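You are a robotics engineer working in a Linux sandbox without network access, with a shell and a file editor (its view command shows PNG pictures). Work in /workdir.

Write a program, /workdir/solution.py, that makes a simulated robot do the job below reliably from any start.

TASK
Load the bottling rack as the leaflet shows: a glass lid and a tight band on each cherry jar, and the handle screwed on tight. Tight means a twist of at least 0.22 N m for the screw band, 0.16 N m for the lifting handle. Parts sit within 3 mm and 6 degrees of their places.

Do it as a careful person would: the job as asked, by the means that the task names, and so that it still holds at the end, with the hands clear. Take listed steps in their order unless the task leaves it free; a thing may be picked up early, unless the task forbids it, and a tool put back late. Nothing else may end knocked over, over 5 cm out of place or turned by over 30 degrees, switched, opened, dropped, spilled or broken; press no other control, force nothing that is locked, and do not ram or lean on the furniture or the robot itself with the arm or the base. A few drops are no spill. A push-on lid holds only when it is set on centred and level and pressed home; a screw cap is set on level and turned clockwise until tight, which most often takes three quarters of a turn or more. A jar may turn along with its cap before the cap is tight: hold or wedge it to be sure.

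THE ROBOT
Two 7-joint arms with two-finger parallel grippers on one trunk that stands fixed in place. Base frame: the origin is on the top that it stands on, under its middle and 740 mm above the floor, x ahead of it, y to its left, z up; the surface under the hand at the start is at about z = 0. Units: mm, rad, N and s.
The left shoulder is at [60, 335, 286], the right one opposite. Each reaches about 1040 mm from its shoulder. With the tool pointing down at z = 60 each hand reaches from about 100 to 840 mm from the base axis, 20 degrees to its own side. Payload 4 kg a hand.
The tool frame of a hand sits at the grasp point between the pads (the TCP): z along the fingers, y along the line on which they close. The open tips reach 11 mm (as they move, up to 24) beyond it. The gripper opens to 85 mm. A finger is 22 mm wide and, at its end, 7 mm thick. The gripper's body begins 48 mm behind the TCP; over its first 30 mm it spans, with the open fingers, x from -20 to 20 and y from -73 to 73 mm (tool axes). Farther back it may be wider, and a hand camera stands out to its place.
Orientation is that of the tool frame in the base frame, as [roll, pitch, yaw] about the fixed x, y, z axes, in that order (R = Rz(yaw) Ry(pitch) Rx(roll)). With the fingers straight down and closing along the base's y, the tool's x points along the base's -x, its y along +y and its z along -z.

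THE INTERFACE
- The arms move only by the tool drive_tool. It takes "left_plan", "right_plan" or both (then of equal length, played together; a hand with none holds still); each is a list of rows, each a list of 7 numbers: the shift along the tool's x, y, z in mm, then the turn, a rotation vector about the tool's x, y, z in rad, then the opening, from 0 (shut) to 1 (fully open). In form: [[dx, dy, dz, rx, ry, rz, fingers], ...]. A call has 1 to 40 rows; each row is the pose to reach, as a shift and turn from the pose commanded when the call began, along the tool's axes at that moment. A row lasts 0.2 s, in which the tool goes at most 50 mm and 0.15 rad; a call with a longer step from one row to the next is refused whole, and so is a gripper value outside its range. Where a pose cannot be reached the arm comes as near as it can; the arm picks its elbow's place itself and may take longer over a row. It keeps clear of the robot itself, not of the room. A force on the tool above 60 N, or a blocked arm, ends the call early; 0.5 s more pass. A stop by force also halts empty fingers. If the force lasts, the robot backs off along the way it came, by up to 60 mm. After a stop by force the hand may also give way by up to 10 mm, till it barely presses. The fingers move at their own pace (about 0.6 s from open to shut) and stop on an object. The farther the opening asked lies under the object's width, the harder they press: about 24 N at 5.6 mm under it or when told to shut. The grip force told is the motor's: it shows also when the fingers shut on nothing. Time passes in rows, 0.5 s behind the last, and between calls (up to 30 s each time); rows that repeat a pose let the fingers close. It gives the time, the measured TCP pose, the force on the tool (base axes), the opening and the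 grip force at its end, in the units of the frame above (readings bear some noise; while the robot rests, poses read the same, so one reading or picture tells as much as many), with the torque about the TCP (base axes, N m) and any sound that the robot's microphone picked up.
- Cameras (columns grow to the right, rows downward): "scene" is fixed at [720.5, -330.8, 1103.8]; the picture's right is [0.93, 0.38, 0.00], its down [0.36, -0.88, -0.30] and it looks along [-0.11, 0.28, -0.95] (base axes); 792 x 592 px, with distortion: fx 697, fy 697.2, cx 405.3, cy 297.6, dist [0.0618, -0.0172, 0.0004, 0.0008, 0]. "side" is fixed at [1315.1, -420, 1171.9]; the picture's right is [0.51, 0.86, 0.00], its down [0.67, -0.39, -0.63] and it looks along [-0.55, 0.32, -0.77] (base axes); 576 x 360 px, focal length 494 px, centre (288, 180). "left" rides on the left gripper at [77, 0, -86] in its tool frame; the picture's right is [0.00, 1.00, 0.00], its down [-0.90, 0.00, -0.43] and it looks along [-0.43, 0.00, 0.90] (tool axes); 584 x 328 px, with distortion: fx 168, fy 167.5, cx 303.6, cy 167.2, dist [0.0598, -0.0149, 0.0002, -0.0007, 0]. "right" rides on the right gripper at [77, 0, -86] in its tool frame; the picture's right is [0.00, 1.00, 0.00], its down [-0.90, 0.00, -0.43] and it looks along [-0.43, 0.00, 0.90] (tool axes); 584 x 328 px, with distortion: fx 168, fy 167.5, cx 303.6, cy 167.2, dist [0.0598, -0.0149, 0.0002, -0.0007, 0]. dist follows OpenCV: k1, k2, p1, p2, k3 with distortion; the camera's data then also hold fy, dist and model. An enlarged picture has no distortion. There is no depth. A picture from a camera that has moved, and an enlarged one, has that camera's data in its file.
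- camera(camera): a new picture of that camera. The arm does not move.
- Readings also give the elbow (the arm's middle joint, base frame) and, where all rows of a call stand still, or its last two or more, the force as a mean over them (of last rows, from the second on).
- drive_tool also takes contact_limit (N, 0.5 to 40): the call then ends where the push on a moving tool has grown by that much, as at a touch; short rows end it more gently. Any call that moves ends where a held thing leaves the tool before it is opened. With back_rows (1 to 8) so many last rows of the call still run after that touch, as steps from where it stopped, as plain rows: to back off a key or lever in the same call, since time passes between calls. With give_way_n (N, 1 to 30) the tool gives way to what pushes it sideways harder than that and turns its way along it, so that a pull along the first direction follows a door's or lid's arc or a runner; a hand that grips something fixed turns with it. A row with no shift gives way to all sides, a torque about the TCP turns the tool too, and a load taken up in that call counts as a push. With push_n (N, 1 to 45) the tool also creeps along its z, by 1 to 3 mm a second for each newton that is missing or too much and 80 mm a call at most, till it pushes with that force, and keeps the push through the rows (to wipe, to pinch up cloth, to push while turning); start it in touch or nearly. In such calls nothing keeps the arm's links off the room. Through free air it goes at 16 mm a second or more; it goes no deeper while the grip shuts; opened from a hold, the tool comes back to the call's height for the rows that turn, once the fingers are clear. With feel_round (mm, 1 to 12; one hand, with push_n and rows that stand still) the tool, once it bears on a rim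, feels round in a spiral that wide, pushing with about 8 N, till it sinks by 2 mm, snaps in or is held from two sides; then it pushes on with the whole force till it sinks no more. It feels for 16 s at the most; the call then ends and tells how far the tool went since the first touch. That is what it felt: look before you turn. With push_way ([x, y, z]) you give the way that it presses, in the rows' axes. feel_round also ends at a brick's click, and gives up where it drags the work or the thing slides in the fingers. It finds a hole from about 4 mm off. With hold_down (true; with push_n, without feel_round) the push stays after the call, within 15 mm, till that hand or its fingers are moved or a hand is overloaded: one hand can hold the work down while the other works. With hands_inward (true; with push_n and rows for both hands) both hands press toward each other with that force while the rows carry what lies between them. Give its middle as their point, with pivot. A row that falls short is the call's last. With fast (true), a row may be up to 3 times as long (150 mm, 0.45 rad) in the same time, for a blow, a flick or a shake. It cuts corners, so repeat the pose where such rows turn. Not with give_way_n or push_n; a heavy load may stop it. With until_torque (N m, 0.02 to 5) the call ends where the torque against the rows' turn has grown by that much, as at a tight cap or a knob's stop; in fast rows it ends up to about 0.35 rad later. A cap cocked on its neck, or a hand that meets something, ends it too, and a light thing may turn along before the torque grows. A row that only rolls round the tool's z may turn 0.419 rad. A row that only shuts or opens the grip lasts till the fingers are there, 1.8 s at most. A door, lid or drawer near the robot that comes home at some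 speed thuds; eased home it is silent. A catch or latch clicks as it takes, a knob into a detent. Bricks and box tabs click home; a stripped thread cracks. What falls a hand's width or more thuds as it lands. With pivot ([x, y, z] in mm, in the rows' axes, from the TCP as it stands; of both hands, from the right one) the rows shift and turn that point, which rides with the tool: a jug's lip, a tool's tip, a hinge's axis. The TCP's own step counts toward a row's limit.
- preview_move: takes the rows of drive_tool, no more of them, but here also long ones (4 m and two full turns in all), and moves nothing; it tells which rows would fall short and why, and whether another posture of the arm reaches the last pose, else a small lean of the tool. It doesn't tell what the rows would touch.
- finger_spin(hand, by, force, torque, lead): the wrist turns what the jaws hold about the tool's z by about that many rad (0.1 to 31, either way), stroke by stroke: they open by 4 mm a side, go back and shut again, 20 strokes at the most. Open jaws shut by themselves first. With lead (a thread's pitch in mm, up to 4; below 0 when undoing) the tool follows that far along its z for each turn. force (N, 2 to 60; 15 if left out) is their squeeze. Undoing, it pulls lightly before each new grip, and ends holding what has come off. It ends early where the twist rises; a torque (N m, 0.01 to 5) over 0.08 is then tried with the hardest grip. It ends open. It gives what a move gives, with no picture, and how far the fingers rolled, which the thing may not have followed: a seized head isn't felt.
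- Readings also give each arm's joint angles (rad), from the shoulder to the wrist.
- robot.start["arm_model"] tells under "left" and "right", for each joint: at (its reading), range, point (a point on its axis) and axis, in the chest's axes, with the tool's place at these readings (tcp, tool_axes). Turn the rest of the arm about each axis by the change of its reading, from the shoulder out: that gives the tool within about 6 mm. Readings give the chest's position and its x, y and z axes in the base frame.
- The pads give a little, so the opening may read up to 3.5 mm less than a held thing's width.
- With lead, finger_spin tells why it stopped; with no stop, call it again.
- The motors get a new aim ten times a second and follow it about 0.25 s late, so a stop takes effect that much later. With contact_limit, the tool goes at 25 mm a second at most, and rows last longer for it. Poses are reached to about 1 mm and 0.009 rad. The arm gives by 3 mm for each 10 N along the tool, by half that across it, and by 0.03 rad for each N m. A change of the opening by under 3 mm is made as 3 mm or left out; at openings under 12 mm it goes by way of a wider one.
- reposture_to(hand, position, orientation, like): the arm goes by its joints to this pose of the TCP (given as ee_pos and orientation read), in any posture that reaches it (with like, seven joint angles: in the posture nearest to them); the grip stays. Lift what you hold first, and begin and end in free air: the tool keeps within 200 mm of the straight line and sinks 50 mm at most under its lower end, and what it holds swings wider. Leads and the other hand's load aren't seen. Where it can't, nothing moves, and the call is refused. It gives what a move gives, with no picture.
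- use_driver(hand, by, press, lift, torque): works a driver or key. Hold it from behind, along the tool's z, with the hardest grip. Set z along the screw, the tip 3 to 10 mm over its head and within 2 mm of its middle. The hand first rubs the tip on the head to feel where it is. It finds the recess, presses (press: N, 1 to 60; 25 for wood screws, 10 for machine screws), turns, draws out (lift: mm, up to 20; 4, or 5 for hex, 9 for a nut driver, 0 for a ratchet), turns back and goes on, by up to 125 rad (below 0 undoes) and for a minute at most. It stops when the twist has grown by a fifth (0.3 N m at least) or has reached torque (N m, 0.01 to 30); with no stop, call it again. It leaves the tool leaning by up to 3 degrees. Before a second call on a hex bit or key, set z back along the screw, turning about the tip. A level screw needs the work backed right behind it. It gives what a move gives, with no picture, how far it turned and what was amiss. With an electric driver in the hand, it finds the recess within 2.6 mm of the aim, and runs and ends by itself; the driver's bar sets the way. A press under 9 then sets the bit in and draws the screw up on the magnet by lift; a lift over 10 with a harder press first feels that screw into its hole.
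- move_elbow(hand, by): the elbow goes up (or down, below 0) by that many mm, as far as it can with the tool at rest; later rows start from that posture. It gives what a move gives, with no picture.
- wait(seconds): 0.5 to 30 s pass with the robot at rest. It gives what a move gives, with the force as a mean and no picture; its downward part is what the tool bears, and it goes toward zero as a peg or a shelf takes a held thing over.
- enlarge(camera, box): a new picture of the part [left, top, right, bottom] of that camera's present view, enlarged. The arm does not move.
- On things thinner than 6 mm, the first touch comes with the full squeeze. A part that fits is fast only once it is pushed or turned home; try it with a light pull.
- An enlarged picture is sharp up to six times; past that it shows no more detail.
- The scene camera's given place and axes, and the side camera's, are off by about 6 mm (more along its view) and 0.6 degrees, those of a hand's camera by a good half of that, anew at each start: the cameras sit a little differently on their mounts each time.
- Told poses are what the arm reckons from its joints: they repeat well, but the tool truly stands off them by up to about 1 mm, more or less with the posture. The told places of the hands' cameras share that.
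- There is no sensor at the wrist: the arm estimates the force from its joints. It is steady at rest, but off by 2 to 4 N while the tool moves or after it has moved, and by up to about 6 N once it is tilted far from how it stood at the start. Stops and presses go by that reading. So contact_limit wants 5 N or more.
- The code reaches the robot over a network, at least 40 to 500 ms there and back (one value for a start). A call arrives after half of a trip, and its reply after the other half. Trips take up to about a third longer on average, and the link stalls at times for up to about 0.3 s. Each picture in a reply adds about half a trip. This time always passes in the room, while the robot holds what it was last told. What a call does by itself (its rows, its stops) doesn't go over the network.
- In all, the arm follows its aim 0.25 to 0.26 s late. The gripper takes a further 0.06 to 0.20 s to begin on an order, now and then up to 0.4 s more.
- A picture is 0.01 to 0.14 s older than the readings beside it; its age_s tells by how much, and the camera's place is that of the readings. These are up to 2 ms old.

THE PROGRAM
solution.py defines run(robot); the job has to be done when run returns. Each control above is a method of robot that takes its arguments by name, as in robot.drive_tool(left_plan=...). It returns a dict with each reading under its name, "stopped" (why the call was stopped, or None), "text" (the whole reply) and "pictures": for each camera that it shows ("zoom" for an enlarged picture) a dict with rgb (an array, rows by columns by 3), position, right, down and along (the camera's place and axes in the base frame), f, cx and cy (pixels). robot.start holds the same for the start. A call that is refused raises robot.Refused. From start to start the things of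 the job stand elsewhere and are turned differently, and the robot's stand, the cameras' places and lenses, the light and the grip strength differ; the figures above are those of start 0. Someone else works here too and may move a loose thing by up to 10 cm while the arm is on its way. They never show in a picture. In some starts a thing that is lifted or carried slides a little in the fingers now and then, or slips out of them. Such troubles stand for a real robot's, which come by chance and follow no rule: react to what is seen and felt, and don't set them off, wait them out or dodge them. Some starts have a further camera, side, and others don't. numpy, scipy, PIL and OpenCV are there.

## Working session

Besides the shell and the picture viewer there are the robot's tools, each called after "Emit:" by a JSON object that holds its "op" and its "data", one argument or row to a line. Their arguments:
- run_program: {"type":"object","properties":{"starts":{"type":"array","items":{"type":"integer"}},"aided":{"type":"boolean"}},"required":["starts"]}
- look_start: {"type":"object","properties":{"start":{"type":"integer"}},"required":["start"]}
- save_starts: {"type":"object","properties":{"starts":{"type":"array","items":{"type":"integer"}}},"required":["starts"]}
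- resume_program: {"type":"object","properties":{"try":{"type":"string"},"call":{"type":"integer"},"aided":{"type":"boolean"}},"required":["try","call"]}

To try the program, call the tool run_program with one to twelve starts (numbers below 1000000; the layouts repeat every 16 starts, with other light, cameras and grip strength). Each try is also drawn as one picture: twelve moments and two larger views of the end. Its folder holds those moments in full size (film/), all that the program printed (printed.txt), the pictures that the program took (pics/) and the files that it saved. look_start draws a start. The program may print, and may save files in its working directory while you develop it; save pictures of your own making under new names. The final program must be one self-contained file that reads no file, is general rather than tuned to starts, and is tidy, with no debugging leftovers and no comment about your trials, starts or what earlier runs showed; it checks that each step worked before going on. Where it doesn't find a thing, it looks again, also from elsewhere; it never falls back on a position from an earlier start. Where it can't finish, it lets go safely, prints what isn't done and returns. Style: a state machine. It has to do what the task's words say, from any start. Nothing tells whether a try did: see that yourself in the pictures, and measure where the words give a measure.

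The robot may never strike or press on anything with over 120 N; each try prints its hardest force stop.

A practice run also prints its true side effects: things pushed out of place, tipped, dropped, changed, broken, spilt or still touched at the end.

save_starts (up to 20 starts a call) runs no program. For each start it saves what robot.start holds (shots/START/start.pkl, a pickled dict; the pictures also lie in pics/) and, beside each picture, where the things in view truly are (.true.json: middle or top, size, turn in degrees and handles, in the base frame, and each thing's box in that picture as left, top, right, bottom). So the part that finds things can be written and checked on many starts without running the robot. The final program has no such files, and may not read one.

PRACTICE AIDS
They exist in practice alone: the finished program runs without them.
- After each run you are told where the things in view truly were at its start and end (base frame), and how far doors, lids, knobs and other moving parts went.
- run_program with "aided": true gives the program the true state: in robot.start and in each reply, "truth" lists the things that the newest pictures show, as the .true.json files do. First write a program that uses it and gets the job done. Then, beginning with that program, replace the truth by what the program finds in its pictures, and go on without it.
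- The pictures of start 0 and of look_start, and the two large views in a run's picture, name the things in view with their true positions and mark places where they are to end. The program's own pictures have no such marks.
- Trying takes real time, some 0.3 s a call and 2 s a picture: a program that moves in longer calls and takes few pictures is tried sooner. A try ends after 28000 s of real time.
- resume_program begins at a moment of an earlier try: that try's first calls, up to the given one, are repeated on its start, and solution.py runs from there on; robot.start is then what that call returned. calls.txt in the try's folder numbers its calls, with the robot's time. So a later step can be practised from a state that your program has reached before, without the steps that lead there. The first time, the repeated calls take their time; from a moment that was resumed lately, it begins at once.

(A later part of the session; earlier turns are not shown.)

```bash
cd /workdir; for f in trace.py truth_things.py record.py mess.py ed.py sum.py lab.py f3.py; do echo "=== $f"; cat dev/$f; done; ls runs | tail -40
```

```text
=== trace.py

# ---- development only: tracing
import builtins, time as _time, traceback
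_LOG = []; _T0 = _time.time()
def print(*a):
    if not _LOG: _LOG.append(open('log.txt', 'w'))
    builtins.print(*a, file=_LOG[0], flush=True)
def _traced(name):
    f = getattr(Job, name)
    def g(self, *a, **k):
        c = _time.process_time(); t = self.link.readings['t']
        if _time.time() - _T0 > 4800 and name != 'finish':
            print('WALL CLOCK'); return State.FINISH
        try:
            return f(self, *a, **k)
        finally:
            p = self.plan
            s = ''
            if p and name == 'choose':
                s = '%s %s at %s tilt %.0f -> %s %s pitch %.0f cost %.1f' % (p.arm.side, p.kind.name, p.thing.pose[:3, 3].round(), np.degrees(tilt(p.thing.pose)), p.place, p.goal[:3, 3].round(), np.degrees(tilt(p.hold @ FLIP)), p.cost)
            elif p: s = 'z %.1f w %.1f F %s Tz %.2f q %s' % (p.arm.pose[2, 3], p.arm.width, p.arm.reading('wrist_force').round(), p.arm.twist, p.arm.joints.round(1))
            print('[%.0f +%.0f cpu %.1f] %s' % (t, self.link.readings['t'] - t, _time.process_time() - c, name), s)
    setattr(Job, name, g)
for _s in State:
    _traced(_s.name.lower())
_call = Link.call
def _logged(self, name, **k):
    r = _call(self, name, **k)
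    for l in r.get('text', '').split('\n'):
        if l.startswith('sound') or 'thud' in l or 'crack' in l or 'click' in l or 'out of reach' in l or (name == 'preview_move' and 'short' in l) or l.startswith('fingers rolled'):
            print('    |', name, l[:200])
    if r.get('stopped') and 'as much as was asked' not in r['stopped']: print('    |', name, 'stopped:', r['stopped'])
    if 'truth' in r: _watch(self, r['truth'])
    return r
_seen = {}
def _watch(link, truth):
    tools = [np.array(link.readings[s + '_ee_pos']) for s in ('left', 'right')]
    for t in truth:
        old = _seen.get(t['name'], [])
        c = np.array(t['centre'])
        if _seen.get('init') and min([norm(c - o) for o in old] + [999]) > 6 and min(norm(c - p) for p in tools) > 75:
            print('    * t %.0f' % link.readings['t'], t['name'], 'now at', t['centre'], 'tilt', t['tilt'], 'tools', [p.round() for p in tools])
        _seen.setdefault(t['name'], []).append(c) if min([norm(c - o) for o in old] + [999]) > 1 else None
    _seen['init'] = True
Link.call = _logged
_run = run
def run(robot):
    np.set_printoptions(suppress=True, linewidth=200)
    try:
        _run(robot)
    except Exception:
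        print(traceback.format_exc()); builtins.print('CRASH')
    builtins.print(open('log.txt').read().strip().split('\n')[-2][:100])
=== truth_things.py

# ---- development only: eyes that read the truth, and record the pictures that real eyes would take
import pickle, builtins, time as _time
NAMES = {'cherry jar': JAR, 'glass seal lid': LID, 'screw band': BAND, 'lifting handle': HANDLE,
         'bottling rack': RACK, 'bottling board': BOARD, 'bottling rack leaflet': LEAFLET}
RECORD = []


def true_things(truth):
    out = []
    board = [t for t in truth if t['name'] == 'bottling board']
    if board:
        true_things.board = upright((*board[0]['centre'][:2], 0), np.radians(board[0]['yaw']))
    B = true_things.board
    for t in truth:
        kind = NAMES.get(t['name'])
        if kind is None: continue
        c = np.array(t['centre'], float)
        if 'pose' in t:
            out.append(Thing(kind, t['pose'].copy())); continue
        if kind in (BOARD, LEAFLET):
            out.append(Thing(kind, upright((c[0], c[1], 0), np.radians(t['yaw'])))); continue
        l = carried(inv(B), c)[:2]; k = np.argmax(np.abs(l) - BOARD_HALF)
        o = B[:3, k] * np.sign(l[k]); ax = np.cross(UP, o) * np.radians(t['tilt'] if t['tilt'] > 1 else 0)
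        R = turn(*ax); yaw = np.radians(t['yaw'])
        xs = [(R @ turn(z=a))[:2, 0] for a in yaw + np.linspace(-.3, .3, 61)]
        a = yaw + np.linspace(-.3, .3, 61)[np.argmin([abs(wrapped(np.arctan2(x[1], x[0]) - yaw)) for x in xs])]
        if kind in (LID, BAND): a = heading(B)
        P = shift(*c) @ R @ turn(z=a) @ shift(z=-kind.height / 2)
        if t['tilt'] <= 1:
            for z in (0, 10):
                if abs(P[2, 3] - z) < 1.1: P[2, 3] = z
        out.append(Thing(kind, P))
    return out


=== record.py

# ---- development only: records pictures and compares what is found with the truth
import pickle
_REC = []; _CTX = {}
def _truth(link):
    try: return true_things(link.readings['truth']) if 'truth' in link.readings else None
    except Exception: return None
def _err(link, kind, pose):
    T = _truth(link); T = [t for t in T or [] if t.kind is kind]
    if not T: return ''
    t = min(T, key=lambda t: norm(middle(kind, t.pose) - middle(kind, pose)))
    h = 0 if kind.round else np.degrees(wrapped(heading(pose) - heading(t.pose), TAU / max(kind.sides, 2)))
    return 'err %s tilt %.0f/%.0f yaw %.1f' % ((middle(kind, pose) - middle(kind, t.pose)).round(1), np.degrees(tilt(pose)), np.degrees(tilt(t.pose)), h)
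_enl = Camera.enlarged
def _enlarged(self, centre, share):
    p = _enl(self, centre, share); w = _CTX['eyes'].world; d = self.link.readings['pictures']['zoom']
    _REC.append(dict(_CTX['meta'], cam=self.name, t=self.link.readings['t'], truth=self.link.readings.get('truth'), pic={k: v for k, v in d.items() if k != 'rgb'}, tool=self.carrier,
                     width=self.arm.width if self.arm else None, mount=self.mount.pose, screens=p.screens, stacks=[[k.name for k in s] for s in w.stacks],
                     world=[(t.kind.name, t.pose.copy()) for t in [w.board, w.leaflet, w.rack] + w.loose if t]))
    pickle.dump(_REC, open('record.pkl', 'wb')); return p
Camera.enlarged = _enlarged
_SC = []
def _scored(owner, name):
    f = getattr(owner, name) if owner else globals()[name]
    def g(*a, **k):
        r = f(*a, **k); _SC.append('%.2f' % r[0]); return r
    setattr(owner, name, g) if owner else globals().__setitem__(name, g)
_scored(Finder, 'near'); _scored(Finder, 'seated'); _scored(None, 'find_in_hand'); _scored(None, 'fitted')
def _watched(name, tag, meta, report):
    f = getattr(Eyes, name)
    def g(self, *a):
        _CTX.update(eyes=self, meta=dict(meta(self, *a), tag=tag)); _SC.clear()
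        try: r = f(self, *a)
        except Setback: print('    ~', tag, 'FAILED', _SC[-2:]); raise
        print('    ~', tag, report(self, self.scene.link, r, *a)); return r
    setattr(Eyes, name, g)
def _world(e, L, r, *a):
    w = e.world; T = _truth(L); s = 'stacks %s loose %s' % ([len(x) for x in w.stacks], ' '.join(t.kind.name[0] + ('%.0f' % np.degrees(tilt(t.pose)) if tilt(t.pose) > FLAT else '') for t in w.loose))
    if w.rack: s += ' rack %s %.0f' % (w.rack.pose[:3, 3].round(1), np.degrees(heading(w.rack.pose)))
    if w.board: s += ' board %s' % w.board.pose[:2, 3].round(1)
    return s + (' NO LEAFLET' if not w.leaflet else '')
_watched('survey', 'survey', lambda e: {}, _world)
_watched('search', 'search', lambda e, arm: {}, _world)
_watched('calibrate', 'calib', lambda e, arm, v: {}, lambda e, L, r, arm, v: _err(L, RACK, e.world.rack.pose) + ' ' + _world(e, L, r))
_watched('look_at', 'look', lambda e, arm, t, reach: dict(kind=t.kind.name, guess=t.pose.copy(), reach=reach), lambda e, L, r, arm, t, reach: '%s %s moved %.1f tilt %.0f %s' % (t.kind.name, _SC[-1], norm(t.pose[:3, 3] - _CTX['meta']['guess'][:3, 3]), np.degrees(tilt(t.pose)), _err(L, t.kind, t.pose)))
_watched('look_in_hand', 'held', lambda e, arm, k, hold: dict(kind=k.name, guess=arm.pose @ inv(hold)), lambda e, L, r, arm, k, hold: '%s slid %s %.0f %s' % (_SC[-1], ((inv(r) - inv(hold))[:3, 3]).round(1), np.degrees(tilt(r @ inv(hold))), _err(L, k, arm.pose @ inv(r))))
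_watched('look_at_seat', 'seat', lambda e, arm, held, place: dict(kind=held.kind.name, place=place, guess=held.pose), lambda e, L, r, arm, held, place: '%s jar %s %s' % (_SC, (inv(e.world.seat(place, 0)) @ r)[:2, 3].round(1), _err(L, JAR, r @ shift(z=JAR.home - held.kind.seat)) if held.kind.round else _err(L, RACK, e.world.rack.pose)))
_watched('sits_right', 'placed', lambda e, arm, place: dict(kind=e.world.stacks[place][-1].name, place=place), lambda e, L, r, arm, place: '%s %s' % (r, _SC[-1]))
_park = Job.park
def _parked(self, arm):
    was = arm.resting; _park(self, arm)
    if not was and self.world.rack and 0 < sum(map(len, self.world.stacks)) < 13 and 'truth' in self.link.readings:
        _CTX['meta'] = dict(tag='stacks'); self.eyes.scene.close_up(middle(RACK, self.world.rack.pose), 150)
Job.park = _parked
=== mess.py

# ---- development only: lets go of things on the way, and records where they end
import random
JUNK = Kind("junk", 42, 0, 0, 0, 1)
_carry = Job.carry
def _messy(self):
    plan, arm, w = self.plan, self.plan.arm, self.world
    if not hasattr(self, 'rng'):
        seed = int(abs(self.link.robot.start['left_ee_pos'][0]) * 10); self.rng = random.Random(seed); self.jars = MODE(self)
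    rng = self.rng; kind = plan.kind
    if plan.place is None or kind is JAR and not self.jars or kind is JAR and rng.random() < 0.2 or kind is LID and sum(len(s) == 2 for s in w.stacks) < 1:
        return _carry(self)
    path = self.planner.carry(plan, arm.joints, self.planner.terrain(without=plan.thing))
    poses = in_steps(arm.pose, path, 30) + [path[-1]]
    base = arm.pose[2, 3]
    hot = [k for k, p in enumerate(poses) if p[2, 3] - base > 24 or w.inside_rack(p[:3, 3]) > -30]
    k = rng.choice(hot)
    rows = as_rows(arm.pose, (poses + [poses[-1]] * 3)[:k + 3], 0.0)[:40]
    arm.opening = (kind.width + 5) / 85
    for r in rows[max(k - 1, 0):]: r[6] = arm.opening
    before = [np.array(t['centre']) for t in self.link.readings['truth'] if NAMES.get(t['name']) is kind and norm(np.array(t['centre'])[:2] - plan.thing.pose[:2, 3]) > 12]
    arm.drive(rows)
    at = arm.pose
    _CTX['meta'] = dict(tag='dropped', kind=kind.name, guess=at @ inv(plan.hold)); self.eyes.cameras[arm].enlarged(np.array([292, 164]), 1)
    self.holding = self.at_work = False
    arm.move([shift(z=max(0, 200 - at[2, 3])) @ at], opening=85)
    w.loose.remove(plan.thing)
    self.park(arm)
    _CTX['meta'] = dict(tag='mess', kind=kind.name, guess=at @ inv(plan.hold)); self.eyes.scene.overview()
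    self.eyes.scene.enlarged(np.array([396, 296]), 1)
    T = [t for t in self.link.readings['truth'] if NAMES.get(t['name']) is kind]
    self.known = getattr(self, 'known', [])
    others = [middle(kind, t.pose) for t in w.loose + w.fitted() if t.kind is kind] + [c for kk, c in self.known if kk is kind]
    t = max(T, key=lambda t: min([norm(np.array(t['centre']) - o) for o in others] + [999]), default=None)
    far = t and min([norm(np.array(t['centre']) - o) for o in others] + [999])
    rel = lambda p: carried(inv(w.rack.pose), p).round()
    if t and far > 9:
        c = np.array(t['centre']); self.known.append((kind, c))
        print('DROP', kind.name, 'row %d/%d hot %d' % (k, len(poses), len(hot)), 'from', rel((poses[k] @ inv(plan.hold))[:3, 3]), 'to', rel(c), 'tilt', t['tilt'], 'place', PLACES[plan.place])
        w.loose.append(Thing(replace(JUNK, height=c[2] + 30), shift(*c[:2])))
        try:
            for _ in self.views(arm, c, [(rng.uniform(-2, -0.5), c[2] + 130, 20), (rng.uniform(0.5, 2), c[2] + 110, -20)]):
                _CTX['meta'] = dict(tag='fallen', kind=kind.name, centre=c); self.eyes.cameras[arm].close_up(c, 90)
        except Setback as e: print('views', e)
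    else:
        print('DROP', kind.name, 'row %d/%d hot %d' % (k, len(poses), len(hot)), 'from', rel((poses[k] @ inv(plan.hold))[:3, 3]), 'LOST')
    self.skip = getattr(self, 'skip', Counter()); self.skip[kind] += 1
    if kind is JAR: self.blocked = getattr(self, 'blocked', []) + [plan.place]
    return State.CHOOSE
Job.carry = _messy
_choose = Job.choose
def _chosen(self):
    w = self.world
    left = [k for k in PARTS if any(t.kind is k for t in w.loose)]
    if not left or getattr(self, 'jars', False) and left[0] is not JAR: return State.FINISH
    k = left[0]
    places = [STUD] if k is HANDLE else [p for p in range(4) if (not w.stacks[p] and p not in getattr(self, 'blocked', []) if k is JAR else w.stacks[p][-1:] != [k])]
    w.next_step = lambda: (k, places)
    return _choose(self)
Job.choose = _chosen
Job.recover = lambda self: State.FINISH
Job.park = _park
MODE = lambda job: abs(job.link.robot.start['left_ee_pos'][0] * 10) % 2 < 1
_run2 = run
def run(robot):
    _run2(robot)
    builtins.print('\n'.join(l for l in open('log.txt').read().split('\n') if l.startswith('DROP')))
=== ed.py
def sub(path, old, new):
    path = '/workdir/src/' + path + '.py' if '/' not in path else path
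    s = open(path).read()
    assert s.count(old) == 1, (path, old[:60], s.count(old))
    open(path, 'w').write(s.replace(old, new))
def between(path, start, end, new):
    """Replace from start up to (not including) end."""
    path = '/workdir/src/' + path + '.py' if '/' not in path else path
    s = open(path).read()
    assert s.count(start) == 1, (path, start[:60], s.count(start))
    a = s.index(start); b = s.index(end, a) if end else len(s)
    open(path, 'w').write(s[:a] + new + s[b:])
=== sum.py
"""Summary of runs: usage sum.py NNN"""
import sys, glob, re
for d in sorted(glob.glob(f'/workdir/runs/{sys.argv[1]}_start*'), key=lambda d: int(d.split('start')[1])):
    L = open(d + '/log.txt').read().split('\n')
    print('==', d.split('_')[-1], L[-2][:14], 'moves', sum('] grasp' in l for l in L), 'staged', sum('] let_go' in l for l in L) - sum('~ placed' in l for l in L), '|', L[-3][:110])
    n = 0
    for i, l in enumerate(L[:-3]):
        m = re.search(r'slid \[(.*?)\] (\d+)', l); e = re.search(r'err \[(.*?)\]', l)
        odd = (l and not l.startswith(('[', '    ~', '    |', '    * ')) or 'FAILED' in l or 'placed False' in l or '~ search' in l or 'NO LEAF' in l
               or l.startswith('    |') and not re.search('rolled|rose to the torque|torque against|fall short', l) or l.startswith('    * ') and 'leaflet' not in l
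               or m and (max(abs(float(x)) for x in m[1].split()) > 3 or int(m[2]) > 4) or e and max(abs(float(x)) for x in e[1].split()) > 2.2)
        if odd and n < int((sys.argv + [8])[2]): print('  ', i + 1, l.strip()[:150]); n += 1
=== lab.py
"""Loads the program's parts and the recorded data, for experiments."""
import sys, time, pickle; sys.path.insert(0, '/workdir/dev')
import os
for _f in ('src/a_base.py', 'src/c_motion.py', 'src/b_vision.py', 'src/b_find.py', 'src/b_eyes.py'):
    if os.path.exists('/workdir/' + _f): exec(compile(open('/workdir/' + _f).read(), _f, 'exec'))
_t = open('/workdir/dev/truth_eyes.py').read(); exec(_t[:_t.index('class Eyes')])
from data import *
from mont import mont
np.set_printoptions(suppress=True, linewidth=200, precision=2)
def start_truth(run):
    s = int(run.split('start')[1]) % 16
    import json
    t = json.load(open(f'/workdir/shots/{s}/pics/000_scene.true.json'))
    return true_things(t if isinstance(t, list) else t['things'])
def draw(p, sightings, zoom=1, box=None):
    im = cv2.resize(p.rgb[:, :, ::-1].clip(0, 255).astype(np.uint8), None, fx=zoom, fy=zoom, interpolation=cv2.INTER_CUBIC)
    allp = []
    for s in sightings:
        if not len(s.lines): continue
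        px, w = p.lines(carried(s.thing.pose, s.lines)); c = s.misfit(1.0)[1]; allp.append(px)
        for u, k in zip(px, c):
            cv2.circle(im, (int(((u.real + .5) * zoom - .5) * 16), int(((u.imag + .5) * zoom - .5) * 16)), 14, (0, 255, 0) if k > .4 else (255, 0, 255), -1, cv2.LINE_AA, 4)
    if box and allp:
        a = np.concatenate(allp) * zoom; c = complex(a.real.min() + a.real.max(), a.imag.min() + a.imag.max()) / 2; h = max(np.ptp(a.real), np.ptp(a.imag)) * .65
        M = np.array([[box / 2 / h, 0, box / 2 - c.real * box / 2 / h], [0, box / 2 / h, box / 2 - c.imag * box / 2 / h]])
        im = cv2.warpAffine(im, M, (box, box))
    return im
def label(im, text):
    cv2.putText(im, text, (3, 13), 0, .45, (0, 0, 0), 3); cv2.putText(im, text, (3, 13), 0, .45, (255, 255, 255), 1); return im
def twist(P): return np.r_[P[:3, 3], np.degrees(rotation_vector(P))]
KINDS = {k.name: k for k in (JAR, LID, BAND, HANDLE, RACK)}
def screens(tool, width): return [planes(carried(tool, corners(*b)), 1.0) for b in hand_boxes(width)[:6]]
def true_near(r, kind, pose):
    return min((t for t in true_things(r['truth']) if t.kind is kind), key=lambda t: norm(t.pose[:3, 3] - pose[:3, 3]))
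def close_looks(kind, tags=('look', 'held', 'placed'), runs=RUNS, fallen=False):
    cal = pickle.load(open('/tmp/cal.pkl', 'rb'))
    for run in runs:
        start_truth(run)
        for i, r in enumerate(records(run)):
            if r['tag'] in tags and r.get('kind') == kind.name and (run.endswith('11') and i > 17) == fallen:
                g = r['guess'] if 'guess' in r else [t for t in true_things(r['truth']) if t.kind is RACK][0].pose @ shift(*PLACES[r['place']], kind.home)
                t = true_near(r, kind, g)
                if kind in (LID, BAND): t.pose = t.pose @ turn(z=heading(g) - heading(t.pose))
                yield r, Picture.of(pic(r), r['tool'], Mount(cal[run, r['cam']][0]), screens(r['tool'], r['width'])), t

def fitted_true(r):
    T = true_things(r['truth']); rack = [t for t in T if t.kind is RACK][0]
    return [Thing(KINDS[k], rack.pose @ shift(*PLACES[i], KINDS[k].home)) for i, st in enumerate(r['stacks']) for k in st]
def true_world(run):
    w = World()
    for t in start_truth(run):
        if t.kind in (BOARD, LEAFLET, RACK): setattr(w, t.kind.name, t)
    return w
def error(kind, true, pose):
    d = middle(kind, pose) - middle(kind, true); h = 0 if kind in (LID, BAND) else np.degrees(wrapped(heading(pose) - heading(true), TAU / kind.sides))
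    return np.r_[d, np.degrees(tilt(inv(true) @ pose)), h]
import json
def shot(s, cam='scene'):
    """An undistorted start picture with the true things of that start."""
    st = pickle.load(open(f'/workdir/shots/{s}/start.pkl', 'rb')); d = st['pictures'].get(cam)
    th = {}
    for c in st['pictures']:
        for t in json.load(open(f'/workdir/shots/{s}/pics/000_{c}.true.json'))['things']: th[(t['name'], tuple(t['centre']))] = t
    return st, (undist(d) if d else None), true_things(list(th.values()))
def undist(d):
    rgb = d['rgb']
    if 'dist' in d: rgb = cv2.undistort(rgb, np.array([[d['f'], 0, d['cx'] - .5], [0, d['f'], d['cy'] - .5], [0, 0, 1]]), np.array(d['dist']))
    return dict(d, rgb=rgb)

def told(data):
    axes = np.column_stack([data[axis] for axis in ("right", "down", "along")])
    return shift(*data["position"]) @ turn(*rotation_vector(axes))
def scene_pic(d): return Picture.of(d, shift(), Mount(told(d)), [])
def panorama(run, which=0):
    R = records(run); k = [i for i, r in enumerate(R) if r['tag'] == 'survey'][which]
    return Picture.levelled([scene_pic(undist(pic(r))) for r in R[k:k + 7]], 2 / 3), R[k]
def show(im, path='/tmp/m.png'): cv2.imwrite(path, im[..., ::-1].clip(0, 255).astype(np.uint8) if im.ndim == 3 else (im / im.max() * 255).clip(0, 255).astype(np.uint8))
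def arm_screens(st):
    import types
    L = Link(types.SimpleNamespace(start=st))
    return [planes(s) for h in ('left', 'right') for s in Arm(L, h).solids()]
def shown(r):
    """A picture recorded by the real eyes."""
    return Picture.of(pic(r), r['tool'], Mount(r['mount']), r['screens'])
def believed(r):
    w = World(stacks=[[KINDS[k] for k in s] for s in r['stacks']])
    for n, p in r['world']:
        if n in ('board', 'leaflet', 'rack'): setattr(w, n, Thing({'board': BOARD, 'leaflet': LEAFLET, 'rack': RACK}[n], p))
        else: w.loose.append(Thing(KINDS[n], p))
    return w
def overviews(run):
    R = [r for r in records(run) if r['tag'] in ('survey', 'search')]
    for k in range(0, len(R) - 8, 9): yield Picture.levelled([shown(r) for r in R[k:k + 9]], 2 / 3), R[k]
def bare_eyes(w):
    e = Eyes.__new__(Eyes); e.world, e.finder, e.rack_seen = w, Finder(w), False; return e
=== f3.py
exec(open('/workdir/dev/lab.py').read())
def pairs(runs):
    for run in runs:
        R = records(run)
        for i, r in enumerate(R[:-1]):
            if r['tag'] == 'fallen' and R[i + 1]['tag'] == 'fallen' and norm(r['centre'] - R[i + 1]['centre']) < 1:
                kind = KINDS[r['kind']]
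                t = min([t for t in r['truth'] if NAMES.get(t['name']) is kind], key=lambda t: norm(np.array(t['centre']) - r['centre']))
                r['world'] = [x for x in r['world'] if x[0] != 'junk']
                yield run, i, kind, t, believed(r), [shown(x) for x in (r, R[i + 1])]
if __name__ == '__main__':
    rng = np.random.default_rng(1)
    for run, i, kind, t, w, P in pairs(['018_start%s' % s for s in sys.argv[1:]]):
        c = np.array(t['centre']); t0 = time.time(); F = Finder(w)
        s, pose = F.anyhow(P, kind, c + rng.uniform(-1, 1, 3) * (18, 18, 15))
        line = f"{run[9:]} {i} {kind.name} score {s:.2f} err {middle(kind, pose) - c} tilt {np.degrees(tilt(pose)):.0f}/{t['tilt']} {time.time() - t0:.1f}s"
        w.loose.append(Thing(kind, pose))
        neg = [(k.name[0], F.anyhow(P, k, c + rng.uniform(-1, 1, 3) * (30, 30, 10))[0]) for k in (PARTS if i % 3 == 0 else (LID, BAND))]
        print(line, 'neg', ' '.join('%s %.2f' % n for n in neg), flush=True)
009_start26
009_start42
009_start58
010_start0
010_start11
010_start15
010_start3
010_start8
010_start9
011_start15
012_start0
012_start11
012_start15
012_start3
012_start4
012_start5
012_start8
012_start9
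013_start0
014_start0
015_start1
015_start12
015_start13
015_start14
015_start2
015_start31
015_start6
015_start7
016_start14
017_start12
018_start16
018_start17
018_start18
018_start21
018_start22
018_start23
018_start24
018_start29
018_start3
018_start4
```

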